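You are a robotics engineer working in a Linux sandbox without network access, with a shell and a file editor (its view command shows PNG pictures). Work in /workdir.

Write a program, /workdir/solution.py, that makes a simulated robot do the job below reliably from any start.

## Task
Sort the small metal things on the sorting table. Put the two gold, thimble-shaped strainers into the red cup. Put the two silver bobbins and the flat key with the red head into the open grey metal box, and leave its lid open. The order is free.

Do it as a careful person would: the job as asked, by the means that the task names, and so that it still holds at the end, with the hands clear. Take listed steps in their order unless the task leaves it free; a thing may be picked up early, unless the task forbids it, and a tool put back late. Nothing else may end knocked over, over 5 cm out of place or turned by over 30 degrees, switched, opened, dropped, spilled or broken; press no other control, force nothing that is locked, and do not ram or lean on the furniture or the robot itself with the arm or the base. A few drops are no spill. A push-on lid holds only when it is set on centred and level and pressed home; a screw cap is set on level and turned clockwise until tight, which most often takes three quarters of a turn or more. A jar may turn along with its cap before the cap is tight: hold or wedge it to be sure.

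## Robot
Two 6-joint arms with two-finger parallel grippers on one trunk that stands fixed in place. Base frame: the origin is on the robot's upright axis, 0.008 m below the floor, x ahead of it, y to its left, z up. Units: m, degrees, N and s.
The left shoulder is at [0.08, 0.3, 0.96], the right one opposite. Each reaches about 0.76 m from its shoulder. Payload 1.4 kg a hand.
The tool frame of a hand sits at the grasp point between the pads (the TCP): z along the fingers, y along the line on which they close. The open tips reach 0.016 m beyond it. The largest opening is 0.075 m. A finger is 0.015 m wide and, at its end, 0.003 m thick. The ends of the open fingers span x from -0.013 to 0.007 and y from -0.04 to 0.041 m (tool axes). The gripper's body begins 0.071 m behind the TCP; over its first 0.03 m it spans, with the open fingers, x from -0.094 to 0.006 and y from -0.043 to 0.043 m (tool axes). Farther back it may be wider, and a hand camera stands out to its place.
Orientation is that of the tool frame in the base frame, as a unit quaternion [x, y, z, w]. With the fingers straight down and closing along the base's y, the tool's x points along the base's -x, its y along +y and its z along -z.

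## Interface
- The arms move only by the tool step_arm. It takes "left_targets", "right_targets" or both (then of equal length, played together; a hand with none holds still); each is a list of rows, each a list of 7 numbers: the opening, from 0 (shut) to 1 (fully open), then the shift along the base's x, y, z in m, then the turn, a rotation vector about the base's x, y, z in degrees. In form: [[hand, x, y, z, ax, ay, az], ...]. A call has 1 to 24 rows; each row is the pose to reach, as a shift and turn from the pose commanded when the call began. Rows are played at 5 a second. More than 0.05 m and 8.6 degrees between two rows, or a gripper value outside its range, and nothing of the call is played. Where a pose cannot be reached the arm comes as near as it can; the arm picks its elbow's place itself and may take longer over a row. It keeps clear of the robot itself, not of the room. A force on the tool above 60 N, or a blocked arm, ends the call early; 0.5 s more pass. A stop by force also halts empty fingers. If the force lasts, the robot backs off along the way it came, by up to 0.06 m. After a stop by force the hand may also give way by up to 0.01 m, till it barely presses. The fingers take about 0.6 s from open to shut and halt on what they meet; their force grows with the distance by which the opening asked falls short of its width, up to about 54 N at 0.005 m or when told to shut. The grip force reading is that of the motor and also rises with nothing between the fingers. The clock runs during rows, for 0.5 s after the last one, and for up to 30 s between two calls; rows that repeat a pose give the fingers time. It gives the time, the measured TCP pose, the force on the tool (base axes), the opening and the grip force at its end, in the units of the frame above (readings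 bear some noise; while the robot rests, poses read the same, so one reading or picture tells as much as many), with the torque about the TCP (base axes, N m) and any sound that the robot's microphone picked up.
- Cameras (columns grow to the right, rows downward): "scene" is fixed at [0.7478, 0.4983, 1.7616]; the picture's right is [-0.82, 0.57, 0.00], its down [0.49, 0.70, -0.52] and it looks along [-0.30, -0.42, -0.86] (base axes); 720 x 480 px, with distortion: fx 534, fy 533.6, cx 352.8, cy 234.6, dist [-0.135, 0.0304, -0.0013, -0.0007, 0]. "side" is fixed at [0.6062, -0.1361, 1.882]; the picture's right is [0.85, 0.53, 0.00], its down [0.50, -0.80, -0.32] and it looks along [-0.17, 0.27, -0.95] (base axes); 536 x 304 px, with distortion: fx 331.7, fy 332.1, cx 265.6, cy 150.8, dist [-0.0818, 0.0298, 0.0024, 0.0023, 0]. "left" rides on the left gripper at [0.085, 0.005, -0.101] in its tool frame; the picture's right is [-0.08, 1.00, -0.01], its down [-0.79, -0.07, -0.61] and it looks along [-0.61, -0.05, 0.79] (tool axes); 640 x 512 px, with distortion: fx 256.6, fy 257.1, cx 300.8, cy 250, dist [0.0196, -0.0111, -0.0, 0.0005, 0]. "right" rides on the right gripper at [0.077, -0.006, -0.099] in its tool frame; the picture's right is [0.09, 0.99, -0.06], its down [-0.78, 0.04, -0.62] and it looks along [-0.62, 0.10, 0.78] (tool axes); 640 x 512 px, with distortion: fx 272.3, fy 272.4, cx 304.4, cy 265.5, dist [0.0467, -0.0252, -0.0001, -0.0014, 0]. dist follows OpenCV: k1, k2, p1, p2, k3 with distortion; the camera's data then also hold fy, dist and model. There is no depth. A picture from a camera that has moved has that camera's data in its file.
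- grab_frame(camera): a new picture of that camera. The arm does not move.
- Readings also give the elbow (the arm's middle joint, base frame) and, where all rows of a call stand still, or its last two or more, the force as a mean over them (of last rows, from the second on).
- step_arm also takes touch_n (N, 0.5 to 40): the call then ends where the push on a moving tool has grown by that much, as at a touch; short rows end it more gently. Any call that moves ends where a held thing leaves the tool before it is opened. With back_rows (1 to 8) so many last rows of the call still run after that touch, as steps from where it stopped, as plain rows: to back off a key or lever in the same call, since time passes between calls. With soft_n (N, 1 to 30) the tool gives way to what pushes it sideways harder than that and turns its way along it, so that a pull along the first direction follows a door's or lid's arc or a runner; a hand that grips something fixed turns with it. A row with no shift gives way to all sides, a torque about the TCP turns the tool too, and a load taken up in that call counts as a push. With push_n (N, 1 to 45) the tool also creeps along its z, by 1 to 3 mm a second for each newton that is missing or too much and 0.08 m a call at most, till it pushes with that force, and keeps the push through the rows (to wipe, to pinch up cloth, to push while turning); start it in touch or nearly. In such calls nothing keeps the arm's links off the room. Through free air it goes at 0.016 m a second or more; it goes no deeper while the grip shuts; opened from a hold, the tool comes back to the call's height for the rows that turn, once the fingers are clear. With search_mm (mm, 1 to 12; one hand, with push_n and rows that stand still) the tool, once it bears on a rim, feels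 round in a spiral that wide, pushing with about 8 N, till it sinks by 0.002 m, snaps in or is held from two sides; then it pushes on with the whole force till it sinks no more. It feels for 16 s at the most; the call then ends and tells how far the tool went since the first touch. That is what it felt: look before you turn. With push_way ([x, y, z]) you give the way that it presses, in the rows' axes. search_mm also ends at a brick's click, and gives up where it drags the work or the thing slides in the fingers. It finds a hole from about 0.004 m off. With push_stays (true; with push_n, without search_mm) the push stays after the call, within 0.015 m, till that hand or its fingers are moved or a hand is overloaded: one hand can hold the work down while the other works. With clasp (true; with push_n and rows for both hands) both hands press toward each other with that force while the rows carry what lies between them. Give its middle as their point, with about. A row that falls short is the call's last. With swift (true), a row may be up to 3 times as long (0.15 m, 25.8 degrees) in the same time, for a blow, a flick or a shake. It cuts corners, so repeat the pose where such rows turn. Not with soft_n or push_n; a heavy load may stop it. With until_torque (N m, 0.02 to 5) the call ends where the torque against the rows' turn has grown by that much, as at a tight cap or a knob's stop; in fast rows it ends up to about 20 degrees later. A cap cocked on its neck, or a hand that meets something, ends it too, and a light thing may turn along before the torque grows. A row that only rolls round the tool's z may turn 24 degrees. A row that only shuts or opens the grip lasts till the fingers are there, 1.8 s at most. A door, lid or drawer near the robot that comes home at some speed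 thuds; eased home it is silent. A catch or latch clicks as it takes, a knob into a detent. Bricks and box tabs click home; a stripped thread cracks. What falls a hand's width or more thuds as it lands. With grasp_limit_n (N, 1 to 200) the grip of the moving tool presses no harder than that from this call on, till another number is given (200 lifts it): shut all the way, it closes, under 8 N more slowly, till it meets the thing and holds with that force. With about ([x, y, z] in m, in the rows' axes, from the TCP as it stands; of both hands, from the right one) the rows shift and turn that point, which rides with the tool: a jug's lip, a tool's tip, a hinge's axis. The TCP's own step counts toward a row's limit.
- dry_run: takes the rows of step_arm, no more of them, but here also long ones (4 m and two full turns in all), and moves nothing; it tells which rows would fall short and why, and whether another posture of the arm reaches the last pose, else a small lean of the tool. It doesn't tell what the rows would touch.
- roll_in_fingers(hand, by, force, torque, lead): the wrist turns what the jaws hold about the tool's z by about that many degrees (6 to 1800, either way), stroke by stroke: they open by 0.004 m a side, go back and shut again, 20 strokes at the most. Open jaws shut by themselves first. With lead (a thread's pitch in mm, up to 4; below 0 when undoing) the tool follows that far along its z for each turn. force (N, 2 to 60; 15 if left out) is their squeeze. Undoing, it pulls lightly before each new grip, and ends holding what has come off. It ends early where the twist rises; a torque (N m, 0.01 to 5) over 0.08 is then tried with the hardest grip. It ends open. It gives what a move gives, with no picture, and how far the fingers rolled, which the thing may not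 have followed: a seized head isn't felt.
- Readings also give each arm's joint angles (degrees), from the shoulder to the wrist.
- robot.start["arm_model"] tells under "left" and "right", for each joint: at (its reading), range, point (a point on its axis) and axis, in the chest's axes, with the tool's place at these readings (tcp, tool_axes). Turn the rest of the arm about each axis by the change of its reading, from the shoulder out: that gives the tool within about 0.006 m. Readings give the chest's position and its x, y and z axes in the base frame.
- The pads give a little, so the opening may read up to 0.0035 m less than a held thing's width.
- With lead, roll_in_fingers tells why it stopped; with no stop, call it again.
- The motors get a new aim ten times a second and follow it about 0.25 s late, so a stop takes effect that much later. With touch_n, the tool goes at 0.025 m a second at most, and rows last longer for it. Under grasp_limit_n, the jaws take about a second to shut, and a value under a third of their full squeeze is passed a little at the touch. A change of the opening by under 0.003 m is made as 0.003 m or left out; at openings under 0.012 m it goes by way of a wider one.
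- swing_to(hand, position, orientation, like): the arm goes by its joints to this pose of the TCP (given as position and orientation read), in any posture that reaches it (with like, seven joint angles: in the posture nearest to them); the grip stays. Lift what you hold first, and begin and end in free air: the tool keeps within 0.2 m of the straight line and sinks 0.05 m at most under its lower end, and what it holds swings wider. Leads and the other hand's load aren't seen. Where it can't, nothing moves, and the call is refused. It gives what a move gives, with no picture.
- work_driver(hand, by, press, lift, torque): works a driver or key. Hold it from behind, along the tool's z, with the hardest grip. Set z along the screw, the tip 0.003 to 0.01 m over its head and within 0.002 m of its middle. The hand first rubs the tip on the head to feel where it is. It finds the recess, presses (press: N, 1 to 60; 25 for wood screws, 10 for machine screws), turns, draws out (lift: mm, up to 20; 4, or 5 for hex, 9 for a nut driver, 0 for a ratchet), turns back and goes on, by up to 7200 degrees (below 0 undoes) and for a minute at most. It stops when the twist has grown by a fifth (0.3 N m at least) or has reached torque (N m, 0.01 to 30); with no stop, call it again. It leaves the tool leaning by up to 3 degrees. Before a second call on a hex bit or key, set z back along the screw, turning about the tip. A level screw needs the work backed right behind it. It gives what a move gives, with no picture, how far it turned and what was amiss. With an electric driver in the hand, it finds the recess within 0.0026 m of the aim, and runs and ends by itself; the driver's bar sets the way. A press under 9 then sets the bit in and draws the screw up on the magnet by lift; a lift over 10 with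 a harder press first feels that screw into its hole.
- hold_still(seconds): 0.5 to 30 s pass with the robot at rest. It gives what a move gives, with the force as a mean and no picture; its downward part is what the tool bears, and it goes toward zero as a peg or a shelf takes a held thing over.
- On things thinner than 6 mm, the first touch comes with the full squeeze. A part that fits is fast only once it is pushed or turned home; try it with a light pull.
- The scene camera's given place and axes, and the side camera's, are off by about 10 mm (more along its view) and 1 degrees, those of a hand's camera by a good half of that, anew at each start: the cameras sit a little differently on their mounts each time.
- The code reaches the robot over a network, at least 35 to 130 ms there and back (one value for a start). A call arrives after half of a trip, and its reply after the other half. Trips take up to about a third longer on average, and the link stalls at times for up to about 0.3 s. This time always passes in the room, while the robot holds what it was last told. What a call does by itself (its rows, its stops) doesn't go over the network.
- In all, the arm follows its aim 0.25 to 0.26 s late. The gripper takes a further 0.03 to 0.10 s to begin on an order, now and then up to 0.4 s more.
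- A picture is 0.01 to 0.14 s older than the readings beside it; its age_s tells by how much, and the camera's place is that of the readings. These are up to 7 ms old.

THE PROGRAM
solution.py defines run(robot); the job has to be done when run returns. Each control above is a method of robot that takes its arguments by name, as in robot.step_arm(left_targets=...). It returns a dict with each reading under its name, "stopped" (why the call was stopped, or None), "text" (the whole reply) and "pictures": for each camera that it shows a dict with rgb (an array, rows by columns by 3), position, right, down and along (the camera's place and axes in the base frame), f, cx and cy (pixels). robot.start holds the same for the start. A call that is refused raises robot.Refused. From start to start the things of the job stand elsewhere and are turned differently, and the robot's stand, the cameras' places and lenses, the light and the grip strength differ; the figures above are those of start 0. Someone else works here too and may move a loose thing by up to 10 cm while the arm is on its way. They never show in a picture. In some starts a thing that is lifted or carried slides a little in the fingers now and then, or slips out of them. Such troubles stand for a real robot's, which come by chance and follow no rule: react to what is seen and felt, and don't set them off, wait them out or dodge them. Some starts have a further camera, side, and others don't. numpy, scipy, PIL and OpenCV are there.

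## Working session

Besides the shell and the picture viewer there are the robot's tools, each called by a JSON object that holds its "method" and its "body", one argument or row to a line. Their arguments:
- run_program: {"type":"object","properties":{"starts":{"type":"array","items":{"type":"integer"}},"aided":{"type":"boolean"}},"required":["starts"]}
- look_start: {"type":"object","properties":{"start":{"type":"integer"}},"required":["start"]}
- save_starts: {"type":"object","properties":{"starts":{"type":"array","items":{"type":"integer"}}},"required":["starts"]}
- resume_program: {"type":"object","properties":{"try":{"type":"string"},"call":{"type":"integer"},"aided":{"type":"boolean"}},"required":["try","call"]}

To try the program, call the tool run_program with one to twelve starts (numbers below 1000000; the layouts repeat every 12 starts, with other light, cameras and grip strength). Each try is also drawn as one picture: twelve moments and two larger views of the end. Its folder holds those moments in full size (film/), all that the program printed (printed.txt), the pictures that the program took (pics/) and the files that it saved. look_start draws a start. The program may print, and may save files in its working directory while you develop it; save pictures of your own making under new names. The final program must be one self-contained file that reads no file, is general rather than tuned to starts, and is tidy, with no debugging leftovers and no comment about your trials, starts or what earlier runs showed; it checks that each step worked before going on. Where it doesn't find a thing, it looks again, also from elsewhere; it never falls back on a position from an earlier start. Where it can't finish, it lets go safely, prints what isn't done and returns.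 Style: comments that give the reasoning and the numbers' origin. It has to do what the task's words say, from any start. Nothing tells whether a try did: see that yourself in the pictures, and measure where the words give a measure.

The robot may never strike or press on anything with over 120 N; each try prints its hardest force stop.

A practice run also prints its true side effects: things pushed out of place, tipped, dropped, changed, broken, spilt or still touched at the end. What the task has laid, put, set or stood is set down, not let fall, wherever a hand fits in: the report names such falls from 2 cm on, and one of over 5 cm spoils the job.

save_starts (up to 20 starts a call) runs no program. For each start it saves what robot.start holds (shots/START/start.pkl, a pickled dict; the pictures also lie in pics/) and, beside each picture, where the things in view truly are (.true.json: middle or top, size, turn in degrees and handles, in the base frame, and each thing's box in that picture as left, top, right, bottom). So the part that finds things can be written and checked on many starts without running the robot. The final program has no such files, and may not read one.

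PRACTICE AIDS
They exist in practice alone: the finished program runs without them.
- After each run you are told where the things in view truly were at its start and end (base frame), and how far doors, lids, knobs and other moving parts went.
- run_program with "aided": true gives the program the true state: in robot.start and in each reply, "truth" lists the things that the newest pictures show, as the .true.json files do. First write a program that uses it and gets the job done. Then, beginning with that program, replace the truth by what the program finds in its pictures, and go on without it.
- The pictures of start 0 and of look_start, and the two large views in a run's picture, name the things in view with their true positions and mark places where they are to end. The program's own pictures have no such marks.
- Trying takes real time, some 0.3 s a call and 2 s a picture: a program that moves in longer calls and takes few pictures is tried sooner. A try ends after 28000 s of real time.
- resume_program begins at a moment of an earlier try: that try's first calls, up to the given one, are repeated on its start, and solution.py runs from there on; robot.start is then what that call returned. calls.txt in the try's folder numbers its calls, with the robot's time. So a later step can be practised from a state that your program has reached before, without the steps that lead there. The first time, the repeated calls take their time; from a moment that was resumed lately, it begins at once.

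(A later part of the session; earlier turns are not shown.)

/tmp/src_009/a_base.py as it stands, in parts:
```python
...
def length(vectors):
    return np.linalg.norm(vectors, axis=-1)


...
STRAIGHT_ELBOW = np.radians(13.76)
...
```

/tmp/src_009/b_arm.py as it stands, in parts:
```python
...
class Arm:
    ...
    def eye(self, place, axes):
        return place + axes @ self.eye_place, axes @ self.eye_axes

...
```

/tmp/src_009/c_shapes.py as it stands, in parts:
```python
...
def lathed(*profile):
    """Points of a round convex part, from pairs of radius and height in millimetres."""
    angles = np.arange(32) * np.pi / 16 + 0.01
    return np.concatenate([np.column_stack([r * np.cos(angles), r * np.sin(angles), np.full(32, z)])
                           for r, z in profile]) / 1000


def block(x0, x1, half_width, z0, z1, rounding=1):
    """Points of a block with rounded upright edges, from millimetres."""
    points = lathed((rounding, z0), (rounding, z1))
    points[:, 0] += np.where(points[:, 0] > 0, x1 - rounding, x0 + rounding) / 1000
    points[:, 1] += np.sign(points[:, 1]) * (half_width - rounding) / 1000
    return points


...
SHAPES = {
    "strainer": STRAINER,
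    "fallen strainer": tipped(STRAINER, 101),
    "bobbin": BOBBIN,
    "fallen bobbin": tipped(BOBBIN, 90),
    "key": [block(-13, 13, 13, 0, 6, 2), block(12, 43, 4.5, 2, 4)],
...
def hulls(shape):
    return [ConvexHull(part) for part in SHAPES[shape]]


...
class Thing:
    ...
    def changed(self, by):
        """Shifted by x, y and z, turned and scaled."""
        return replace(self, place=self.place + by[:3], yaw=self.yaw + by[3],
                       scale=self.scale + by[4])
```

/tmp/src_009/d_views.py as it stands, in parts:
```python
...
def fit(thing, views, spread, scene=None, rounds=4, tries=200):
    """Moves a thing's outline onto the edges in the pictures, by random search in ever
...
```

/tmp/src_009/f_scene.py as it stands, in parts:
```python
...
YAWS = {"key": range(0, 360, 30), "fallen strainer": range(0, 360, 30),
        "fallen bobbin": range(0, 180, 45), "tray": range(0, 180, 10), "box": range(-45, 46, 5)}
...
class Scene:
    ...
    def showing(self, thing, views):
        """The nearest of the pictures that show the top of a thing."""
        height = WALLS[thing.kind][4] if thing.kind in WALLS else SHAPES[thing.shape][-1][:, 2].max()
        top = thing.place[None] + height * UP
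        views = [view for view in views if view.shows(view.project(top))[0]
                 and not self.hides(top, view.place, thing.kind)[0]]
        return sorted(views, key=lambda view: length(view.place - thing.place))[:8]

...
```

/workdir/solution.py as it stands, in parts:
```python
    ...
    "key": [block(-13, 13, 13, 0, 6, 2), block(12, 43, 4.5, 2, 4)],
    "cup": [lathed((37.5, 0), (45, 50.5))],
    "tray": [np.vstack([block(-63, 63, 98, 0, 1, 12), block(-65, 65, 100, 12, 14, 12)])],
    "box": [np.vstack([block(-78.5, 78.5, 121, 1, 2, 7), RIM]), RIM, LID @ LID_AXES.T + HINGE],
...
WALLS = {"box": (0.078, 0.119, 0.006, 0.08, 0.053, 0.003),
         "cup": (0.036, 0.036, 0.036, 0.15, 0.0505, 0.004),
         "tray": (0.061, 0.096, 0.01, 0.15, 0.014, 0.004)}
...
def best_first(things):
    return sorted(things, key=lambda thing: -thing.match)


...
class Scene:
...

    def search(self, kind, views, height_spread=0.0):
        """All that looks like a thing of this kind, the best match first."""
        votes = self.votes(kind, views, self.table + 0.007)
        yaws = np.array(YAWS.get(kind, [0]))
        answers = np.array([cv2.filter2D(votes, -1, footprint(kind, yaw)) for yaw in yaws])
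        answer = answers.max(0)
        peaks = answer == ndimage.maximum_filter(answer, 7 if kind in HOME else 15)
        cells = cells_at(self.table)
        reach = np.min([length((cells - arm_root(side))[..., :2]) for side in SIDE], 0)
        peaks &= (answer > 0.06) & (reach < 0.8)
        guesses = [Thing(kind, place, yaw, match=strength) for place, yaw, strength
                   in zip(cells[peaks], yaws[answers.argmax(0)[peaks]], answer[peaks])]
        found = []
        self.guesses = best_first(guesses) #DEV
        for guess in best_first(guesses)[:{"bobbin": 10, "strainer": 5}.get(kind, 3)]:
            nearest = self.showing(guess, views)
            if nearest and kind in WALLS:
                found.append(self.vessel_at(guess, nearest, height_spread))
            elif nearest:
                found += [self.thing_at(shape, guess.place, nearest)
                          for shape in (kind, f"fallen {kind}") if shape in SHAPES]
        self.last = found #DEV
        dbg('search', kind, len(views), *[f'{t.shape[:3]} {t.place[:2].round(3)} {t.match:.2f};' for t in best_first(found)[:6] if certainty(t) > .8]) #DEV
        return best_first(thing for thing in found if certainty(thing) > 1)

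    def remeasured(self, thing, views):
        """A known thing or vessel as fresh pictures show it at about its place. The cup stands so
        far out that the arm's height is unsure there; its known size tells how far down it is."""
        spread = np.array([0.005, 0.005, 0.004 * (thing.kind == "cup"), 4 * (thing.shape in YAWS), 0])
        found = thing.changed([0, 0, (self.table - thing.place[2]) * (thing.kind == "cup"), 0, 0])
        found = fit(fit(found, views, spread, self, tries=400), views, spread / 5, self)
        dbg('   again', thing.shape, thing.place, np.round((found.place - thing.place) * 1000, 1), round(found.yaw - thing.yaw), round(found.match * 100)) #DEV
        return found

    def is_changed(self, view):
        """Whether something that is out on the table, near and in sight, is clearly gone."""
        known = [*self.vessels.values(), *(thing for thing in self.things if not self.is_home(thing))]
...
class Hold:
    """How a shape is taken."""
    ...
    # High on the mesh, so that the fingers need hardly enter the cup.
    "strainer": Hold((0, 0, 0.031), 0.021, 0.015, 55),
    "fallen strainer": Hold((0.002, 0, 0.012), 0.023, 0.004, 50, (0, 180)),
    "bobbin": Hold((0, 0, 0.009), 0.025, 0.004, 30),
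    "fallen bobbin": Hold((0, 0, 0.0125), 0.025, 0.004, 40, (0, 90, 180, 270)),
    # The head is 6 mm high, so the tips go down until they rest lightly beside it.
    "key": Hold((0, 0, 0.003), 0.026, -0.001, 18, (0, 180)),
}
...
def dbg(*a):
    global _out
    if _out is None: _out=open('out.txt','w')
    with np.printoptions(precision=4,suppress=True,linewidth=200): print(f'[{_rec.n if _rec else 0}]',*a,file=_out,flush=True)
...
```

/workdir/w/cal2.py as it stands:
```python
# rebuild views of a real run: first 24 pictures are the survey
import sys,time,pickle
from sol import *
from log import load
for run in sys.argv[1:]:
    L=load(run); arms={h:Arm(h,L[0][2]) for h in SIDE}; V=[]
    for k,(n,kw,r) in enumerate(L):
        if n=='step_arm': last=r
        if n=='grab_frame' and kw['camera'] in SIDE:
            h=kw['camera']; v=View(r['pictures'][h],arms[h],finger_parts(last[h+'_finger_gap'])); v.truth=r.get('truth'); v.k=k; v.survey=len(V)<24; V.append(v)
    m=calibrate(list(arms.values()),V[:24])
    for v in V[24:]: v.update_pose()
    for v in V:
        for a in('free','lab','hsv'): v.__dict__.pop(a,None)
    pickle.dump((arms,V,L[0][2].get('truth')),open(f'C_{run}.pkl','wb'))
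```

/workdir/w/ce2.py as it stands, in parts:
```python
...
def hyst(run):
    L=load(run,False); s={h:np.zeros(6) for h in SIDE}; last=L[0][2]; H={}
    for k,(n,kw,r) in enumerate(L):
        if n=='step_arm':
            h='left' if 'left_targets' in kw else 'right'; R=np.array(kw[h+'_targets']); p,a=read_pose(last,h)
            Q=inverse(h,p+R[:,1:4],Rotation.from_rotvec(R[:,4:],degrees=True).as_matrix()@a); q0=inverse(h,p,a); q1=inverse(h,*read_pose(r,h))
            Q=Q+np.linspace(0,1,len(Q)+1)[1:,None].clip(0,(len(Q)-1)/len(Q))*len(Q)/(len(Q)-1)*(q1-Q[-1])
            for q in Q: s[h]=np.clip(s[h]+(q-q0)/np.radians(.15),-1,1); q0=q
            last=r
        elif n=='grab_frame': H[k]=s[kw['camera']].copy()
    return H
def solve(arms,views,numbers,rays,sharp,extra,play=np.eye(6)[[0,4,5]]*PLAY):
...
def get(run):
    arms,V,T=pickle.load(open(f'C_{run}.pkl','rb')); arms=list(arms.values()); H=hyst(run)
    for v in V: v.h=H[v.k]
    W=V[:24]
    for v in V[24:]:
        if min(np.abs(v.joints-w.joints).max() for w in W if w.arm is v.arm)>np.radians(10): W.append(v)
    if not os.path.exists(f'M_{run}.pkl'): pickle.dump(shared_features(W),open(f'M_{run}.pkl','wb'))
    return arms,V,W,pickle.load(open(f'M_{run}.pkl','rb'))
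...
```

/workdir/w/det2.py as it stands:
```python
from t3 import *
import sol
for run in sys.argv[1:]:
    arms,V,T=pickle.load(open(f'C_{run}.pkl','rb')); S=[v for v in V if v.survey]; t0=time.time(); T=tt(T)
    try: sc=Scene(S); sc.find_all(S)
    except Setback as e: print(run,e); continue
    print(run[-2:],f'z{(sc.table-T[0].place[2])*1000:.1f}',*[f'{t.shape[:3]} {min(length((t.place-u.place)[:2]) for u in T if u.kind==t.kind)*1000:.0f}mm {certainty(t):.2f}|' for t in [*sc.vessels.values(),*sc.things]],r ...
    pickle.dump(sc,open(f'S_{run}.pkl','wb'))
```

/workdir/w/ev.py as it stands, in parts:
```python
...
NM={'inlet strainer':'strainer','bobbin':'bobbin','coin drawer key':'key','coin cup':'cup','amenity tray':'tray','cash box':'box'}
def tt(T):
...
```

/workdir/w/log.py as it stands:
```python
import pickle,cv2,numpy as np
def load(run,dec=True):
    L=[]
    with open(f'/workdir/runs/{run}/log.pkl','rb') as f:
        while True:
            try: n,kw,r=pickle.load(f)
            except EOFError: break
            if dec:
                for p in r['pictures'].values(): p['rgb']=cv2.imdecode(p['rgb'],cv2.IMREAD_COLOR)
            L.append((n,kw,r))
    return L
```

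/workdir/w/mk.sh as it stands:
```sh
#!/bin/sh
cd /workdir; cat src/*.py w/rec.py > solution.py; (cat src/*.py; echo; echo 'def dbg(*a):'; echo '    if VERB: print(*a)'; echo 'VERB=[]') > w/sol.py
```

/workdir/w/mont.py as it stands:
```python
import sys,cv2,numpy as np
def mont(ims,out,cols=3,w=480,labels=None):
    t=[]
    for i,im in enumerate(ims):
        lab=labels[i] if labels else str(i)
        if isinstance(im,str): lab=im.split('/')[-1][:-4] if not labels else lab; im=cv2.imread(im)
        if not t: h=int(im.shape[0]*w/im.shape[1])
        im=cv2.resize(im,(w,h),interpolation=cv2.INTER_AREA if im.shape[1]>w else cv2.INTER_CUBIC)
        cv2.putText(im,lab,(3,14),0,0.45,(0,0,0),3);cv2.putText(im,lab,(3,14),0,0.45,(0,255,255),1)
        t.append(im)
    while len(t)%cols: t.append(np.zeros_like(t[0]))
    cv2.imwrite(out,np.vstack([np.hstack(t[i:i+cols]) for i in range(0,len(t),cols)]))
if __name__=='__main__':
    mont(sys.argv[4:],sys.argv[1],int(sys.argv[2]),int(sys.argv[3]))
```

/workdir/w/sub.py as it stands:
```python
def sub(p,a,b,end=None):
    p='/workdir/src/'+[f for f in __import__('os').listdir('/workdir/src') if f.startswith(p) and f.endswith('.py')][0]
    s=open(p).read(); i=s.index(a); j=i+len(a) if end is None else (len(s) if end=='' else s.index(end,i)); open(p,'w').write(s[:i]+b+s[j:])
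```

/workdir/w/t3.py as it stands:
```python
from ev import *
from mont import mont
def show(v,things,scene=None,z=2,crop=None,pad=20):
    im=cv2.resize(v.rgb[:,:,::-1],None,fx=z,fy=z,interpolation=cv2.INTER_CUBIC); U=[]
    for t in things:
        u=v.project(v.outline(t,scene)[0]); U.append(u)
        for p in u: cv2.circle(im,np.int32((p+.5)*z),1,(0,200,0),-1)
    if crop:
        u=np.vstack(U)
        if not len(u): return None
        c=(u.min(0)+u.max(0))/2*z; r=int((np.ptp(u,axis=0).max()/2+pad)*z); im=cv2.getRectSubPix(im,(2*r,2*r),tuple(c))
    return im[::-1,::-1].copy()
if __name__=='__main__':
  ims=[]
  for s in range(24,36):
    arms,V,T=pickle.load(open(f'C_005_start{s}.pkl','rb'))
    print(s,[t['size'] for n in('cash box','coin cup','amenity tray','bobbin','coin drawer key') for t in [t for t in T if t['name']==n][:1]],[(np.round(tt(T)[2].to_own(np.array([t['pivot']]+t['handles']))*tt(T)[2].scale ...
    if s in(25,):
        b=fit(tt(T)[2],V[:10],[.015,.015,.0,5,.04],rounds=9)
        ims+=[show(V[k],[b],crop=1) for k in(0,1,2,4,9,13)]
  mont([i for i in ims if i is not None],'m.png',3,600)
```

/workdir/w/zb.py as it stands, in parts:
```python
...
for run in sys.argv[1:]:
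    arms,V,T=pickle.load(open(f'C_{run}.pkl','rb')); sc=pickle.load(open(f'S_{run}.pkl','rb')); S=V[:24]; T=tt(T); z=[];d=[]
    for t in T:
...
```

```bash
cd /workdir/w && export OMP_NUM_THREADS=1 OPENBLAS_NUM_THREADS=1; sed -i 's|\*len(Q)/(len(Q)-1)\*|*len(Q)/max(len(Q)-1,1)*|' ce2.py; cat > ce4.py <<'EOF'
from ce2 import *
B=np.radians([.14,.02,.02,.02,.07,.05])
def ex(v):
    q=v.joints; a,b,c=np.sin(q[1]),np.sin(q[1]+q[2]-STRAIGHT_ELBOW),np.sin(q[1:4].sum()); E=np.eye(6)
    return np.radians([E[1]*c*.5,E[2]*(b-1)*1,E[2]*c*.7,E[3]*c*.7,E[4]*np.sin(q[4])*.7])
for run in sys.argv[1:]:
    arms,V,W,M=get(run); T=tt(V[0].truth or pickle.load(open(f'C_{run}.pkl','rb'))[2])
    for v in W: v.joints=v.joints-B*v.h
    u,c0,p0,NE=solve(arms,W,*M,lambda v:np.zeros((0,6)),np.eye(6)[[0,4,5]]*np.radians(.08))
    u,c,p,NE=solve(arms,W,*M,ex,np.eye(6)[[0,4,5]]*np.radians(.08)); g=u[32:32+2*NE].reshape(2,NE)*[.5,1,.7,.7,.7]
    T=tt(pickle.load(open(f'C_{run}.pkl','rb'))[2]); sc=pickle.load(open(f'S_{run}.pkl','rb'))
    z=[(fit(t.changed([0,0,-.003,0,0]),sc.showing(t,W[:24]),[.004,.004,.005,2*(t.shape in YAWS),.03],sc,8,400).place-t.place)[2]*1000 for t in T]
    print(run[-2:],round(c+p-c0-p0),g[0],g[1],'sag',np.degrees([a.sag for a in arms]),'z',np.int32(np.round(z)),flush=True)
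EOF
(python3 ce4.py 009_start{36,38,39,41,43,46} > /tmp/d1.txt 2>&1 & python3 ce4.py 009_start{37,40,42,44,45,47} > /tmp/d2.txt 2>&1; wait); cat /tmp/d1.txt /tmp/d2.txt
```

```text
36 -85 [-0.3  0.3  0.1  0.3 -0.1] [-0.6  0.3  0.3  0.6 -0.5] sag [1.6 1.4] z [-2 -3 -3 -6 -2 -3 -3 -4]
38 -51 [-0.4 -0.1 -0.1  0.7 -0.3] [-0.   0.4 -0.3  0.5 -0.3] sag [1.7 1.5] z [-2 -2 -1 -4 -2 -1 -2 -2]
39 -55 [-0.5 -0.2  0.3  0.4  0.3] [-0.2  0.4 -0.1  0.5 -0.4] sag [1.5 1.7] z [-5 -3 -5 -5 -3 -3 -2 -4]
41 -50 [-0.3 -0.2  0.2  0.2 -0.2] [-0.5  0.6  0.4  0.4 -0.2] sag [1.5 1.5] z [-2 -4 -6 -7 -2 -3 -4 -4]
43 -39 [-0.1 -0.  -0.1  0.4 -0.6] [-0.3  0.1 -0.1  0.5  0. ] sag [1.2 1.7] z [ 0 -3 -3 -6  0 -4 -3 -3]
46 -23 [ 0.3 -0.3 -0.4  0.3 -0.1] [-0.   0.  -0.3  0.5 -0.1] sag [1.6 1.7] z [-4 -3 -4 -7 -3 -6 -4 -4]
37 -26 [-0.1  0.2 -0.1  0.4 -0.2] [ 0.1  0.  -0.4  0.6 -0.5] sag [1.3 1.6] z [-2 -2 -3 -6 -1 -5 -1 -5]
40 -74 [-0.1 -0.6 -0.4  0.7  0.1] [ 0.1  0.6 -0.7  1.1 -0.4] sag [2.1 1.7] z [-5 -5 -7 -9 -4 -3 -5 -5]
42 -27 [-0.4  0.1  0.1  0.4  0.1] [ 0.2  0.4 -0.5  0.5 -0.4] sag [1.5 1.9] z [-3 -4 -7 -9 -2 -1 -2 -4]
44 -51 [-0.2  0.5  0.1  0.3 -0. ] [-0.4  0.1  0.2  0.4 -0.4] sag [1.1 1.4] z [-3 -2 -2 -4 -2 -2 -2 -3]
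45 -45 [-0.4  0.2  0.2  0.2 -0.1] [-0.3  0.4 -0.1  0.6 -0.3] sag [2.3 1.1] z [-3 -4 -4 -5 -2 -2 -4 -5]
47 -44 [-0.4  0.4  0.1  0.4 -0.4] [-0.2  0.4  0.1  0.4 -0.2] sag [1.4 1.2] z [-3 -5 -3 -7 -3 -6 -5 -5]
```

```bash
cd /workdir/w && export OMP_NUM_THREADS=1 OPENBLAS_NUM_THREADS=1; cat > shp4.py <<'EOF'
from t3 import *
kind=sys.argv[1]
def make(P):
    if kind=='cup': return [lathed((P[0],P[1]),(P[2],P[3]))]
    return [np.vstack([block(-65+P[0],65-P[0],100-P[0],P[1],P[1]+.1,P[5]),block(-65+P[4],65-P[4],100-P[4],P[2],P[3],P[5])])]
P=np.array({'cup':[37.5,0,45,50.5],'tray':[2,0,12,14,0,12]}[kind],float); D=[]
for s in range(36,48):
    run=f'009_start{s}'; arms,V,T=pickle.load(open(f'C_{run}.pkl','rb')); sc=pickle.load(open(f'S_{run}.pkl','rb')); b=sc.vessels[kind].changed([0,0,.002,0,0])
    size=[t['size'] for t in T if NM.get(t['name'])==kind][0]; print(size,end=''); b=replace(b,scale=size[0]/{'cup':.09,'tray':.2}[kind])
    D.append((b,sc.showing(b,V[:24])[:6],sc))
print()
for it in range(6):
    SHAPES[kind]=make(P); hulls.cache_clear()
    F=[fit(d[0],d[1],[.003,.003,0,1*(kind=='tray'),0],d[2],7,200) for d in D]
    sc_=lambda:np.mean([fit(t,d[1],[0]*5,d[2],1,0).match for t,d in zip(F,D)])
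    print(P,round(sc_(),3),np.mean([f.place-d[0].place for f,d in zip(F,D)],0)*1000,flush=True)
    st=(1,1,1,.5,.5,.5)[it]
    for j in range(len(P)):
        R=[]
        for k in range(-3,4):
            Q=P.copy(); Q[j]+=k*st
            SHAPES[kind]=make(Q); hulls.cache_clear(); R.append((sc_(),-abs(k),k))
        P[j]+=max(R)[2]*st
print(P)
EOF
(python3 shp4.py cup > /tmp/d1.txt 2>&1 & python3 shp4.py tray > /tmp/d2.txt 2>&1; wait); cat /tmp/d1.txt /tmp/d2.txt
```

```text
[0.09, 0.088, 0.05][0.09, 0.088, 0.05][0.09, 0.088, 0.05][0.09, 0.088, 0.05][0.09, 0.088, 0.05][0.09, 0.088, 0.05][0.09, 0.088, 0.05][0.09, 0.088, 0.05][0.09, 0.088, 0.05][0.09, 0.088, 0.05][0.09, 0.088, 0.05][0.09, 0.088, 0.05]
[37.5  0.  45.  50.5] 0.463 [-2.3  0.3  0. ]
[37.5 -1.  44.  49.5] 0.502 [-1.   0.1  0. ]
[38.5 -1.  44.  48.5] 0.52 [ 0.2 -0.   0. ]
[38.5 -2.  44.  48.5] 0.528 [ 0.9 -0.1  0. ]
[38.5 -2.  44.5 48. ] 0.534 [ 1.  -0.1  0. ]
[38.5 -2.5 44.5 47.5] 0.538 [ 1.5 -0.2  0. ]
[38.5 -2.5 44.5 47.5]
[0.2, 0.13, 0.014][0.2, 0.13, 0.014][0.2, 0.13, 0.014][0.2, 0.13, 0.014][0.2, 0.13, 0.014][0.2, 0.13, 0.014][0.2, 0.13, 0.014][0.2, 0.13, 0.014][0.2, 0.13, 0.014][0.2, 0.13, 0.014][0.2, 0.13, 0.014][0.2, 0.13, 0.014]
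[ 2.  0. 12. 14.  0. 12.] 0.487 [-1.5 -0.1  0. ]
[ 2.  0. 12. 13.  0. 13.] 0.517 [-0.7 -0.1  0. ]
[ 2.  0. 12. 13.  0. 13.] 0.517 [-0.7 -0.1  0. ]
[ 2.  0. 12. 13.  0. 13.] 0.517 [-0.7 -0.1  0. ]
[ 2.   0.  11.5 12.5  0.  12.5] 0.524 [-0.4 -0.1  0. ]
[ 2.   0.  11.  12.5  0.  12.5] 0.524 [-0.4 -0.1  0. ]
[ 2.   0.  11.  12.5  0.  12.5]
```

```bash
cd /workdir/w && export OMP_NUM_THREADS=1 OPENBLAS_NUM_THREADS=1; cat > /tmp/e1.py <<'EOF'
import sys; sys.path.insert(0,'/workdir/w')
from sub import sub
sub('c','lathed((37.5, 0), (45, 50.5))','lathed((38.5, 0), (44.5, 50))')
sub('c','block(-65, 65, 100, 12, 14, 12)','block(-65, 65, 100, 11, 12.5, 12)')
sub('f','"cup": (0.036, 0.036, 0.036, 0.15, 0.0505, 0.004)','"cup": (0.0365, 0.0365, 0.0365, 0.13, 0.05, 0.004)')
sub('f','def search(self, kind, views, height_spread=0.0)','def search(self, kind, views, height_spread=0.003)')
sub('f','    def remeasured(','''    def remeasured(self, thing, views):
        """A known thing or vessel as fresh pictures show it, up to some 15 mm from its place.
        A vessel is large enough for its size to tell how far down it is, too."""
        vessel = thing.kind in WALLS
        start = thing.changed([0, 0, (self.table - thing.place[2]) * vessel, 0, 0])
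        fits = []
        for reach, tries in ((0.004, 300), (0.009, 800)):
            spread = np.array([reach, reach, 0.004 * vessel, 4 * (thing.shape in YAWS), 0])
            fits.append(fit(fit(start, views, spread, self, tries=tries), views, spread / 4, self))
        found = best_first(fits)[0]
''',"        dbg('   again'")
sub('g','''Hold((0, 0, 0.009), 0.025, 0.004, 30),''','''Hold((0, 0, 0.01), 0.025, 0.005, 30),''')
sub('g','''0.026, -0.001, 18''','''0.026, -0.002, 18''')
sub('g','''Hold((0, 0, 0.031), 0.021''','''Hold((0, 0, 0.03), 0.021''')
EOF
python3 /tmp/e1.py
cat > drop.py <<'EOF'


# ---- development: let things fall on purpose, to test the recovery
class _Drop:
    def __init__(s,robot):
        s.robot=robot; s.start=robot.start; s.Refused=robot.Refused; s.rng=np.random.default_rng(int(abs(robot.start['right_position'][0])*1e5)); s.due=None; s.left=4
    def grab_frame(s,**kw): return s.robot.grab_frame(**kw)
    def step_arm(s,**kw):
        key=[k for k in kw if k.endswith('targets')][0]; rows=kw[key]
        if 'grasp_limit_n' in kw:
            s.due=int(s.rng.choice([0,1,1])) if rows[0][0]==0 and s.left and s.rng.random()<.6 else None
        elif s.due is not None:
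            s.due-=1
            if s.due<0:
                i=min(int(s.rng.integers(2,len(rows))),19); s.due=None; s.left-=1; dbg('  !! DROP')
                s.robot.step_arm(**{key:rows[:i-1]+[[.6]+r[1:] for r in (rows[i-1],rows[i],rows[i],rows[i])]})
                return s.robot.step_arm(**{key:[[0]*7]*2})
        return s.robot.step_arm(**kw)
_run0=_run
def _run(r): _run0(_Drop(r))
EOF
sh mk.sh; cat drop.py >> ../solution.py; (python3 det2.py 009_start{36..41} > /tmp/d1.txt 2>&1 & python3 det2.py 009_start{42..47} > /tmp/d2.txt 2>&1; wait); cat /tmp/d1.txt /tmp/d2.txt | sed 's/ [0-3]mm//g'
```

```text
36 z-2.7 box 1.50| cup 1.91| tra 1.70| key 1.68| str 2.24| str 1.48| bob 1.87| bob 1.72| 23
37 z-2.5 box 1.65| cup 1.76| tra 1.54| key 1.58| str 1.89| str 1.63| bob 1.98| bob 1.56| 24
38 z-2.8 box 1.70| cup 1.84| tra 1.57| key 1.81| str 1.99| str 1.67| bob 1.74| bob 1.60| 24
39 z-4.8 box 1.44| cup 1.83| tra 1.52| key 1.62| str 2.05| str 1.56| bob 1.84| bob 1.73| 24
40 z-4.7 box 1.68| cup 1.91| tra 1.46| key 1.86| str 2.01| str 1.41| bob 1.51| 22
41 z-3.6 box 1.52| cup 1.84| tra 1.51| key 1.70| str 2.11| str 1.65| bob 1.75| bob 1.61| 22
42 z-2.1 box 1.56| cup 1.92| tra 1.68| key 1.79| str 2.20| str 1.59| bob 1.95| bob 1.52| 24
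43 z-5.8 box 4mm 1.42| cup 1.67| tra 1.53| key 1.31| str 2.12| str 1.18| bob 1.70| bob 8mm 1.14| 22
44 z-3.0 box 1.51| cup 1.92| tra 1.76| key 1.67| str 2.09| str 1.82| bob 2.05| bob 1.96| 23
45 z-4.2 box 1.53| cup 1.87| tra 1.50| key 1.62| str 1.89| str 1.26| bob 1.97| bob 1.70| 23
46 z-2.3 box 1.53| cup 1.82| tra 1.48| key 1.77| str 1.93| str 1.41| bob 1.84| bob 1.44| 22
47 z-3.0 box 1.58| cup 2.02| tra 1.66| key 1.93| str 2.17| str 1.69| bob 2.08| bob 2.04| 22
```

```bash
cd /workdir/w && export OMP_NUM_THREADS=1 OPENBLAS_NUM_THREADS=1; cat > why.py <<'EOF'
from t3 import *
run,kind=sys.argv[1:3]; np.set_printoptions(precision=3)
arms,V,T=pickle.load(open(f'C_{run}.pkl','rb')); S=V[:24]; sc=pickle.load(open(f'S_{run}.pkl','rb'))
if len(sys.argv)>3: a,b=map(int,sys.argv[3].split('-')); S=[v for v in V if a<=v.k<=b]; T=sum([v.truth for v in S[-1:]],[])
T=[t for t in tt(T) if t.kind==kind]
sc.search(kind,S)
for t in T:
    print('true',t.place,'views',[(v.k,int(length(v.place-t.place)*100)) for v in sc.showing(t,S)])
    print('  guess',[(i,np.int32((g.place-t.place)*1000),round(float(g.match),2)) for i,g in enumerate(sc.guesses) if length(g.place-t.place)<.03])
    print('  found',[(g.shape,np.int32((g.place-t.place)*1000),round(float(g.match),2)) for g in sc.last if length(g.place-t.place)<.03])
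print('others',[(g.shape,g.place[:2],round(float(g.match),2)) for g in best_first(sc.last) if min([length(g.place-t.place) for t in T]+[1])>.03][:3])
EOF
python3 why.py 009_start40 bobbin; python3 why.py 009_start43 bobbin; grep calibrated ../runs/009_start*/out.txt | awk '{printf "%s ", $3}'
```

```text
true [0.458 0.27  0.853] views [(16, 27), (18, 27), (12, 30), (10, 34), (6, 35), (28, 35), (49, 37), (20, 37)]
  guess [(10, array([-3, -3, -4], dtype=int32), 0.17)]
  found []
true [0.53  0.012 0.857] views [(26, 23), (51, 23), (49, 25), (24, 25), (22, 30), (53, 31), (47, 32), (18, 38)]
  guess [(0, array([ 0, -1, -8], dtype=int32), 0.39)]
  found [('bobbin', array([ 0, -1, -4], dtype=int32), 0.3), ('fallen bobbin', array([-4, -1, -4], dtype=int32), 0.16)]
others [('bobbin', array([0.595, 0.54 ]), 0.15), ('bobbin', array([0.494, 0.457]), 0.15), ('fallen bobbin', array([0.59 , 0.533]), 0.14)]
true [0.396 0.483 0.869] views [(8, 26), (6, 31), (18, 34), (16, 36), (28, 50), (49, 56), (47, 70)]
  guess [(1, array([ 2,  3, -5], dtype=int32), 0.28)]
  found [('bobbin', array([ 1,  7, -5], dtype=int32), 0.23), ('fallen bobbin', array([ 0,  0, -5], dtype=int32), 0.21)]
true [0.493 0.146 0.873] views [(26, 18), (22, 24), (16, 27), (49, 28), (28, 30), (51, 32), (14, 33), (20, 37)]
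  guess [(0, array([ 1,  0, -9], dtype=int32), 0.39)]
  found [('bobbin', array([ 0,  1, -4], dtype=int32), 0.34), ('fallen bobbin', array([-1,  1, -4], dtype=int32), 0.16)]
others [('bobbin', array([0.66, 0.08]), 0.16), ('bobbin', array([ 0.721, -0.066]), 0.12), ('bobbin', array([ 0.706, -0.03 ]), 0.12)]
5622 3592 4223 3625 2729 3428 3765 3337 4776 4050 2788 4570 
```

```bash
cd /workdir/w && export OMP_NUM_THREADS=1 OPENBLAS_NUM_THREADS=1; python3 - <<'EOF'
from sub import sub
sub('f','{"bobbin": 10, "strainer": 5}.get(kind, 3)','{"bobbin": 24, "strainer": 8, "key": 6}.get(kind, 3)')
EOF
sh mk.sh; cat drop.py >> ../solution.py; python3 det2.py 009_start40
```

```text
40 z-4.7 box 1mm 1.68| cup 1mm 1.91| tra 3mm 1.46| key 0mm 1.86| str 2mm 2.01| str 1mm 1.41| bob 2mm 1.64| bob 1mm 1.51| 26
```

{"method": "run_program", "body": {
  "starts": [48,49,51,52,55,58],
  "aided": true
}}

```text
start 48: the program ran to its end; ended at 581 s after 301 calls; force stops 0; side effects: coin cup was pushed out of place; picture: runs/010_start48/film.png
truly, at the start (base frame, m): inlet strainer middle [0.537, -0.001, 0.892], turned -53.0 degrees; coin cup middle [0.675, 0.017, 0.893], turned 60.0 degrees; inlet strainer middle [0.489, -0.16, 0.888], turned -150.0 degrees; bobbin middle [0.511, 0.119, 0.878], turned -85.0 degrees; cash box middle [0.561, 0.344, 0.894], turned -88.0 degrees; bobbin middle [0.449, 0.374, 0.874], turned 17.0 degrees; coin drawer key middle [0.423, 0.219, 0.871], turned -168.0 degrees; amenity tray middle [0.522, 0.06, 0.875], turned -81.0 degrees; cash box lid middle [0.69, 0.349, 1.001], turned to 105.0 degrees (shut 0.0, open 105.0); table napkin middle [0.465, 0.712, 0.886], its own corners [[0.482, 0.802, 0.868], [0.547, 0.669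, 0.905], [0.467, 0.58, 0.87], [0.42, 0.737, 0.868]], 35% lying open; ticket printer print key middle [0.746, 0.341, 0.916], slid to -0.0 (shut 0.0, open 0.003)
truly, at the end (base frame, m): inlet strainer middle [0.7, -0.04, 0.885], turned 65.0 degrees; coin cup middle [0.702, -0.058, 0.893], turned 86.0 degrees; inlet strainer middle [0.695, -0.071, 0.885], turned 177.0 degrees; bobbin middle [0.526, 0.27, 0.878], turned -59.0 degrees; cash box middle [0.561, 0.344, 0.894], turned -88.0 degrees; bobbin middle [0.565, 0.309, 0.878], turned 21.0 degrees; coin drawer key middle [0.525, 0.377, 0.875], turned -174.0 degrees; table napkin middle [0.465, 0.712, 0.886], its own corners [[0.482, 0.802, 0.868], [0.547, 0.669, 0.905], [0.467, 0.58, 0.87], [0.42, 0.737, 0.868]], 35% lying open; cash box lid middle [0.69, 0.349, 1.001], turned to 105.0 degrees (shut 0.0, open 105.0); amenity tray middle [0.522, 0.06, 0.875], turned -81.0 degrees
truly, parts that move: cash box lid turns from 0 (shut) to 105 (open) degrees: 105 at the start, 105 to 105 on the way, 105 at the end; ticket printer print key slides from 0 (shut) to 3 (open) mm: -0 at the start, -0 to -0 on the way, -0 at the end; ticket printer lid turns from 0 (shut) to 100 (open) degrees: -0 at the start, -0 to -0 on the way, -0 at the end; laundry scale tare button slides from 0 (shut) to 2 (open) mm: -0 at the start, -0 to -0 on the way, -0 at the end
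Looking again, as the load slipped out of the fingers.
Looking again, as the load slipped out of the fingers.
Looking again, as the load slipped out of the fingers.
Looking again, as the load slipped out of the fingers.

start 49: the program ran to its end; ended at 639 s after 352 calls; force stops 0; side effects: none; picture: runs/010_start49/film.png
truly, at the start (base frame, m): inlet strainer middle [0.441, -0.082, 0.88], turned -14.0 degrees; coin cup middle [0.628, -0.021, 0.881], turned 83.0 degrees; inlet strainer middle [0.576, -0.198, 0.876], turned 70.0 degrees; bobbin middle [0.479, 0.022, 0.866], turned 168.0 degrees; cash box middle [0.576, 0.232, 0.88], turned -95.0 degrees; bobbin middle [0.44, 0.375, 0.862], turned -34.0 degrees; coin drawer key middle [0.424, 0.153, 0.859], turned 26.0 degrees; amenity tray middle [0.481, -0.046, 0.863], turned -108.0 degrees; cash box lid middle [0.697, 0.221, 0.981], turned to 105.0 degrees (shut 0.0, open 105.0); table napkin middle [0.521, 0.615, 0.874], its own corners [[0.549, 0.702, 0.856], [0.596, 0.562, 0.893], [0.505, 0.485, 0.858], [0.479, 0.646, 0.856]], 35% lying open; ticket printer print key middle [0.751, 0.211, 0.904], slid to -0.0 (shut 0.0, open 0.003); laundry scale tare button middle [0.761, -0.131, 0.92], slid to -0.0 (shut 0.0, open 0.002); ticket printer middle [0.798, 0.207, 0.911], turned -95.0 degrees; wool scarf middle [0.693, 0.633, 0.893], its own corners [[0.703, 0.439, 0.882], [0.805, 0.376, 0.879], [0.635, 0.793, 0.895], [0.577, 0.874, 0.857]], 20% lying open
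truly, at the end (base frame, m): inlet strainer middle [0.632, -0.004, 0.88], turned 26.0 degrees; coin cup middle [0.628, -0.021, 0.881], turned 83.0 degrees; inlet strainer middle [0.633, -0.033, 0.872], turned 131.0 degrees; bobbin middle [0.587, 0.164, 0.866], turned -130.0 degrees; cash box middle [0.576, 0.232, 0.88], turned -95.0 degrees; bobbin middle [0.579, 0.262, 0.866], turned -53.0 degrees; coin drawer key middle [0.567, 0.201, 0.862], turned -8.0 degrees; table napkin middle [0.521, 0.615, 0.874], its own corners [[0.549, 0.702, 0.856], [0.596, 0.562, 0.893], [0.505, 0.485, 0.858], [0.479, 0.646, 0.856]], 35% lying open; amenity tray middle [0.481, -0.046, 0.863], turned -108.0 degrees
truly, parts that move: cash box lid turns from 0 (shut) to 105 (open) degrees: 105 at the start, 105 to 105 on the way, 105 at the end; ticket printer print key slides from 0 (shut) to 3 (open) mm: -0 at the start, -0 to -0 on the way, -0 at the end; laundry scale tare button slides from 0 (shut) to 2 (open) mm: -0 at the start, -0 to -0 on the way, -0 at the end; ticket printer lid turns from 0 (shut) to 100 (open) degrees: -0 at the start, -0 to -0 on the way, -0 at the end
Looking again, as the strainer is no longer where it was.
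Looking again, as the load slipped out of the fingers.
Looking again, as the load slipped out of the fingers.
Looking again, as the load slipped out of the fingers.
Looking again, as the load slipped out of the fingers.

start 51: the program ran to its end; ended at 535 s after 277 calls; force stops 0; side effects: bobbin was dropped, not set down; vault key was dropped, not set down; bobbin was let fall 6 cm into its place; coin drawer key was let fall 6 cm into its place; picture: runs/010_start51/film.png
truly, at the start (base frame, m): inlet strainer middle [0.494, -0.063, 0.888], turned -114.0 degrees; coin cup middle [0.681, -0.1, 0.889], turned 79.0 degrees; inlet strainer middle [0.509, -0.249, 0.884], turned -50.0 degrees; bobbin middle [0.508, 0.016, 0.874], turned 59.0 degrees; cash box middle [0.61, 0.217, 0.892], turned -94.0 degrees; bobbin middle [0.494, 0.33, 0.87], turned -139.0 degrees; coin drawer key middle [0.469, 0.234, 0.867], turned 91.0 degrees; amenity tray middle [0.52, -0.033, 0.871], turned -105.0 degrees; table napkin middle [0.556, 0.593, 0.882], its own corners [[0.583, 0.681, 0.864], [0.632, 0.541, 0.901], [0.543, 0.462, 0.866], [0.514, 0.623, 0.864]], 35% lying open; cash box lid middle [0.749, 0.207, 1.008], turned to 105.0 degrees (shut 0.0, open 105.0); ticket printer print key middle [0.794, 0.194, 0.912], slid to -0.0 (shut 0.0, open 0.003); laundry scale tare button middle [0.814, -0.213, 0.928], slid to -0.0 (shut 0.0, open 0.002)
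truly, at the end (base frame, m): inlet strainer middle [0.543, -0.046, 0.881], turned -8.0 degrees; coin cup middle [0.681, -0.099, 0.889], turned 79.0 degrees; inlet strainer middle [0.684, -0.079, 0.888], turned -14.0 degrees; bobbin middle [0.592, 0.155, 0.875], turned -176.0 degrees; cash box middle [0.61, 0.217, 0.892], turned -94.0 degrees; bobbin middle [0.593, 0.255, 0.875], turned -152.0 degrees; coin drawer key middle [0.556, 0.161, 0.871], turned -139.0 degrees; table napkin middle [0.556, 0.593, 0.882], its own corners [[0.583, 0.681, 0.864], [0.632, 0.541, 0.901], [0.543, 0.462, 0.866], [0.514, 0.623, 0.864]], 35% lying open
truly, parts that move: cash box lid turns from 0 (shut) to 105 (open) degrees: 105 at the start, 105 to 105 on the way, 105 at the end; ticket printer print key slides from 0 (shut) to 3 (open) mm: -0 at the start, -0 to -0 on the way, -0 at the end; laundry scale tare button slides from 0 (shut) to 2 (open) mm: -0 at the start, -0 to -0 on the way, -0 at the end; ticket printer lid turns from 0 (shut) to 100 (open) degrees: -0 at the start, -0 to -0 on the way, -0 at the end
Looking again, as the load slipped out of the fingers.
Looking again, as the load slipped out of the fingers.
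Looking again, as the load slipped out of the fingers.
Looking again, as the load slipped out of the fingers.
Not done: 1 x strainer not in the cup.

start 52: the program ran to its end; ended at 607 s after 308 calls; force stops 0; side effects: strainer on the floor; bobbin was dropped, not set down; bobbin was let fall 6 cm into its place; picture: runs/010_start52/film.png
truly, at the start (base frame, m): inlet strainer middle [0.541, -0.106, 0.877], turned -156.0 degrees; coin cup middle [0.683, -0.158, 0.878], turned -63.0 degrees; inlet strainer middle [0.453, -0.268, 0.873], turned -9.0 degrees; bobbin middle [0.53, 0.012, 0.863], turned -57.0 degrees; cash box middle [0.605, 0.207, 0.881], turned -93.0 degrees; bobbin middle [0.458, 0.27, 0.859], turned -84.0 degrees; coin drawer key middle [0.474, 0.218, 0.856], turned 14.0 degrees; amenity tray middle [0.536, -0.053, 0.86], turned -80.0 degrees; table napkin middle [0.546, 0.582, 0.871], its own corners [[0.572, 0.67, 0.854], [0.623, 0.531, 0.89], [0.535, 0.451, 0.855], [0.504, 0.611, 0.854]], 35% lying open; cash box lid middle [0.744, 0.198, 0.996], turned to 105.0 degrees (shut 0.0, open 105.0); ticket printer print key middle [0.789, 0.186, 0.901], slid to -0.0 (shut 0.0, open 0.003); wool scarf middle [0.718, 0.606, 0.89], its own corners [[0.734, 0.412, 0.879], [0.838, 0.352, 0.877], [0.655, 0.763, 0.893], [0.595, 0.843, 0.854]], 20% lying open; laundry scale tare button middle [0.831, -0.231, 0.917], slid to -0.0 (shut 0.0, open 0.002)
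truly, at the end (base frame, m): inlet strainer middle [0.652, -0.103, 0.866], turned -64.0 degrees; coin cup middle [0.683, -0.159, 0.878], turned -66.0 degrees; inlet strainer middle [0.262, -0.351, 0.006], turned -21.0 degrees; bobbin middle [0.584, 0.099, 0.864], turned -40.0 degrees; cash box middle [0.605, 0.207, 0.881], turned -93.0 degrees; bobbin middle [0.584, 0.247, 0.864], turned -88.0 degrees; coin drawer key middle [0.591, 0.173, 0.86], turned -9.0 degrees; table napkin middle [0.546, 0.582, 0.871], its own corners [[0.572, 0.67, 0.854], [0.623, 0.531, 0.89], [0.535, 0.451, 0.855], [0.504, 0.611, 0.854]], 35% lying open
truly, parts that move: cash box lid turns from 0 (shut) to 105 (open) degrees: 105 at the start, 105 to 105 on the way, 105 at the end; ticket printer print key slides from 0 (shut) to 3 (open) mm: -0 at the start, -0 to -0 on the way, -0 at the end; laundry scale tare button slides from 0 (shut) to 2 (open) mm: -0 at the start, -0 to -0 on the way, -0 at the end; ticket printer lid turns from 0 (shut) to 100 (open) degrees: -0 at the start, -0 to -0 on the way, -0 at the end
Looking again, as the load slipped out of the fingers.
Looking again, as the load slipped out of the fingers.
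Looking again, as the load slipped out of the fingers.
Looking again, as the load slipped out of the fingers.
Not done: 1 x strainer not in the cup.

start 55: the program ran to its end; ended at 445 s after 240 calls; force stops 0; side effects: bobbin was dropped, not set down; bobbin was let fall 7 cm into its place; picture: runs/010_start55/film.png
truly, at the start (base frame, m): inlet strainer middle [0.519, 0.06, 0.893], turned -145.0 degrees; coin cup middle [0.677, 0.113, 0.894], turned 109.0 degrees; inlet strainer middle [0.522, -0.134, 0.889], turned -106.0 degrees; bobbin middle [0.493, 0.146, 0.879], turned 14.0 degrees; cash box middle [0.543, 0.353, 0.896], turned -88.0 degrees; bobbin middle [0.396, 0.483, 0.875], turned 118.0 degrees; coin drawer key middle [0.406, 0.241, 0.872], turned 152.0 degrees; amenity tray middle [0.501, 0.088, 0.876], turned -98.0 degrees; cash box lid middle [0.675, 0.358, 1.005], turned to 105.0 degrees (shut 0.0, open 105.0); table napkin middle [0.446, 0.721, 0.887], its own corners [[0.463, 0.81, 0.869], [0.528, 0.677, 0.906], [0.448, 0.589, 0.871], [0.401, 0.745, 0.869]], 35% lying open
truly, at the end (base frame, m): inlet strainer middle [0.694, 0.122, 0.893], turned -101.0 degrees; coin cup middle [0.677, 0.113, 0.894], turned 109.0 degrees; inlet strainer middle [0.7, -0.024, 0.882], turned 54.0 degrees; bobbin middle [0.575, 0.272, 0.879], turned 45.0 degrees; cash box middle [0.543, 0.353, 0.896], turned -88.0 degrees; bobbin middle [0.539, 0.387, 0.879], turned 94.0 degrees; coin drawer key middle [0.511, 0.312, 0.876], turned -174.0 degrees; table napkin middle [0.446, 0.721, 0.887], its own corners [[0.463, 0.81, 0.869], [0.528, 0.677, 0.906], [0.448, 0.589, 0.871], [0.401, 0.745, 0.869]], 35% lying open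; cash box lid middle [0.675, 0.358, 1.005], turned to 105.0 degrees (shut 0.0, open 105.0); amenity tray middle [0.501, 0.088, 0.876], turned -98.0 degrees
truly, parts that move: cash box lid turns from 0 (shut) to 105 (open) degrees: 105 at the start, 105 to 105 on the way, 105 at the end; ticket printer lid turns from 0 (shut) to 100 (open) degrees: -0 at the start, -0 to -0 on the way, -0 at the end; laundry scale tare button slides from 0 (shut) to 2 (open) mm: -0 at the start, -0 to -0 on the way, -0 at the end; ticket printer print key slides from 0 (shut) to 3 (open) mm: -0 at the start, -0 to -0 on the way, -0 at the end
Looking again, as the load slipped out of the fingers.
Looking again, as the load slipped out of the fingers.
Not done: 1 x strainer not in the cup.

start 58: the program ran to its end; ended at 606 s after 321 calls; force stops 0; side effects: none; picture: runs/010_start58/film.png
truly, at the start (base frame, m): inlet strainer middle [0.545, -0.082, 0.893], turned 47.0 degrees; coin cup middle [0.705, -0.039, 0.894], turned 161.0 degrees; inlet strainer middle [0.602, -0.285, 0.889], turned -122.0 degrees; bobbin middle [0.54, 0.03, 0.879], turned -128.0 degrees; cash box middle [0.637, 0.203, 0.893], turned -96.0 degrees; bobbin middle [0.497, 0.24, 0.875], turned -158.0 degrees; coin drawer key middle [0.483, 0.13, 0.872], turned -109.0 degrees; table napkin middle [0.588, 0.587, 0.887], its own corners [[0.619, 0.674, 0.869], [0.663, 0.533, 0.906], [0.571, 0.457, 0.871], [0.548, 0.618, 0.869]], 35% lying open; amenity tray middle [0.537, -0.041, 0.876], turned -89.0 degrees; cash box lid middle [0.758, 0.19, 0.994], turned to 105.0 degrees (shut 0.0, open 105.0); ticket printer print key middle [0.812, 0.179, 0.917], slid to -0.0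 (shut 0.0, open 0.003)
truly, at the end (base frame, m): inlet strainer middle [0.708, -0.02, 0.893], turned 44.0 degrees; coin cup middle [0.699, -0.034, 0.894], turned 156.0 degrees; inlet strainer middle [0.742, -0.122, 0.881], turned -19.0 degrees; bobbin middle [0.621, 0.238, 0.879], turned -67.0 degrees; cash box middle [0.637, 0.203, 0.893], turned -96.0 degrees; bobbin middle [0.657, 0.264, 0.879], turned -160.0 degrees; coin drawer key middle [0.621, 0.161, 0.875], turned -11.0 degrees; table napkin middle [0.588, 0.587, 0.887], its own corners [[0.619, 0.674, 0.869], [0.663, 0.533, 0.906], [0.571, 0.457, 0.871], [0.548, 0.618, 0.869]], 35% lying open
truly, parts that move: cash box lid turns from 0 (shut) to 105 (open) degrees: 105 at the start, 105 to 105 on the way, 105 at the end; ticket printer print key slides from 0 (shut) to 3 (open) mm: -0 at the start, -0 to -0 on the way, -0 at the end; laundry scale tare button slides from 0 (shut) to 2 (open) mm: -0 at the start, -0 to -0 on the way, -0 at the end; ticket printer lid turns from 0 (shut) to 100 (open) degrees: -0 at the start, -0 to -0 on the way, -0 at the end
Looking again, as the cup has been moved.
Looking again, as the load slipped out of the fingers.
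Looking again, as the load slipped out of the fingers.
Looking again, as the load slipped out of the fingers.
Not done: 1 x strainer not in the cup.
```

```bash
cd /workdir/w && export OMP_NUM_THREADS=1 OPENBLAS_NUM_THREADS=1; python3 rep.py 010 2>&1 | sed 's/[0-9]* SETBACK the load slipped out of the fingers; //g'; (python3 cal2.py 010_start{48,49,51} >/dev/null 2>&1 && python3 det2.py 010_start{48,49,51} > /tmp/d1.txt & python3 cal2.py 010_start{52,55,58} > /dev/null 2>&1 && python3 det2.py 010_start{52,55,58} > /tmp/d2.txt; wait); cat /tmp/d1.txt /tmp/d2.txt | sed 's/ [0-3]mm//g'
```

```text
## 010_start48
53 ALL z-1; 63 g strainer 18 dz-1; 64 !! DROP; 68 MOVED cup [0.68, 0.02] by [ 28 -74   0] yaw 26; 68 MOVED strainer [0.54, -0.0] by [ 84 -72 -15] yaw 66; 83 ALL; 91 g fallen strainer 30 dz-2; 91 !! DROP; 111 ALL; 120 g fallen strainer 30 dz3; 121 !! DROP; 126 MOVED strainer [0.62, -0.07] by [74 27  4] yaw 27; 141 ALL; 151 g strainer 19 dz-2; 157 fall30; 160 MOVED strainer [0.7, -0.04] by [ 3  4 -2] yaw 25; 171 g bobbin 23 dz-1; 172 !! DROP; 176 MOVED bobbin [0.45, 0.37] by [  1 -12   0] yaw 0; 191 ALL; 208 ALL; 217 g bobbin 23 dz-2; 223 fall4; 236 g key 25 dz2; 242 fall4; 255 g bobbin 24 dz-3; 262 fall2; 283 ALL; 300 ALL; 301 cpu 94
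## 010_start49
53 ALL z-2; 55 MOVED strainer [0.58, -0.2] by [61 11  0] yaw 0; 55 SETBACK the strainer is no longer where it was; 72 ALL; 82 g strainer 18 dz-5; 82 !! DROP; 86 MOVED strainer [0.64, -0.19] by [-48 -21 -11] yaw 85; 101 ALL; 111 g fallen strainer 18 dz-3; 111 !! DROP; 116 MOVED strainer [0.59, -0.21] by [-7 -6  0] yaw -7; 131 ALL; 148 ALL; 157 g strainer 20 dz-4; 157 !! DROP; 161 MOVED strainer [0.44, -0.08] by [-4 -3  0] yaw -3; 176 ALL; 193 ALL; 202 g strainer 20 dz-2; 203 !! DROP; 207 MOVED strainer [0.44, -0.08] by [8 4 0] yaw 0; 222 ALL; 239 ALL; 249 g key 25 dz2; 255 fall4; 266 g bobbin 23 dz1; 272 fall-0; 284 g bobbin 24 dz1; 292 fall4; 305 g strainer 20 dz-2; 312 fall7; 324 g fallen strainer 19 dz-0; 331 fall34; 351 ALL; 352 cpu 108
## 010_start51
53 ALL z-3; 62 g strainer 20 dz-2; 63 !! DROP; 67 MOVED strainer [0.49, -0.06] by [ 49  17 -11] yaw 106; 82 ALL; 99 ALL; 108 g strainer 19 dz-3; 109 !! DROP; 113 MOVED strainer [0.51, -0.25] by [39  4  0] yaw 26; 128 ALL; 145 ALL; 153 g strainer 19 dz2; 160 fall12; 173 g key 25 dz2; 174 !! DROP; 178 MOVED key [0.47, 0.22] by [ 98 -48   4] yaw -230; 193 ALL; 210 ALL; 219 g bobbin 24 dz-2; 226 fall2; 239 g bobbin 24 dz2; 240 !! DROP; 259 ALL; 276 ALL; 277 cpu 99
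## 010_start52
53 ALL z-4; 70 ALL; 87 ALL; 96 g strainer 20 dz-2; 97 !! DROP; 101 MOVED strainer [0.54, -0.11] by [34  0  0] yaw -10; 116 ALL; 133 ALL; 142 g strainer 20 dz-2; 143 !! step_arm ['stopped in row 6 (right hand): the held thing left the tool; the commanded pose is now the measured one']; 144 !! step_arm ['heard: thud, thud']; 160 ALL; 177 ALL; 187 g key 25 dz2; 194 fall4; 206 g bobbin 24 dz-1; 212 fall2; 223 g bobbin 24 dz-1; 224 !! DROP; 228 MOVED bobbin [0.53, 0.01] by [53 87  0] yaw 17; 243 ALL; 260 ALL; 270 g strainer 20 dz-5; 271 !! DROP; 275 MOVED strainer [0.58, -0.11] by [ 76   3 -15] yaw 102; 290 ALL; 307 ALL; 308 cpu 132
## 010_start55
53 ALL z-2; 70 ALL; 87 ALL; 97 g strainer 19 dz-3; 103 fall5; 115 g strainer 18 dz5; 116 !! DROP; 135 ALL; 152 ALL; 163 g key 25 dz3; 172 fall0; 184 g bobbin 24 dz-3; 190 fall2; 202 g bobbin 24 dz3; 203 !! DROP; 222 ALL; 239 ALL; 240 cpu 85
## 010_start58
53 ALL z-4; 61 g strainer 18 dz0; 67 fall6; 70 MOVED cup [0.7, -0.04] by [-6  4  0] yaw -5; 70 SETBACK the cup has been moved; 87 ALL; 96 g strainer 19 dz1; 97 !! DROP; 116 ALL; 133 ALL; 143 g bobbin 24 dz-2; 143 !! DROP; 163 ALL; 180 ALL; 188 g bobbin 24 dz-1; 189 !! DROP; 193 MOVED bobbin [0.5, 0.24] by [-2  4  0] yaw 1; 208 ALL; 225 ALL; 235 g key 25 dz3; 243 fall2; 255 g bobbin 24 dz3; 262 fall2; 274 g bobbin 24 dz-0; 283 fall-0; 303 ALL; 320 ALL; 321 cpu 108
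48 z-1.5 box 1.51| cup 1.82| tra 1.66| key 1.67| str 2.14| str 1.44| bob 1.76| bob 1.67| 22
49 z-2.3 box 1.76| cup 1.95| tra 1.65| key 1.63| str 2.34| str 1.84| bob 1.97| bob 1.86| 22
51 z-4.0 box 1.57| cup 1.99| tra 1.58| key 1.73| str 2.13| str 1.55| bob 2.01| bob 1.46| 22
52 z-4.4 box 1.59| cup 1.85| tra 4mm 1.39| key 1.72| str 2.04| str 1.28| bob 1.69| bob 1.19| 21
55 z-2.2 box 1.51| cup 1.70| tra 1.41| key 1.52| str 1.81| str 1.07| bob 1.54| bob 1.30| 23
58 z-4.2 box 1.61| cup 1.94| tra 1.59| key 1.75| str 1.97| str 1.53| bob 1.90| bob 1.70| 23
```

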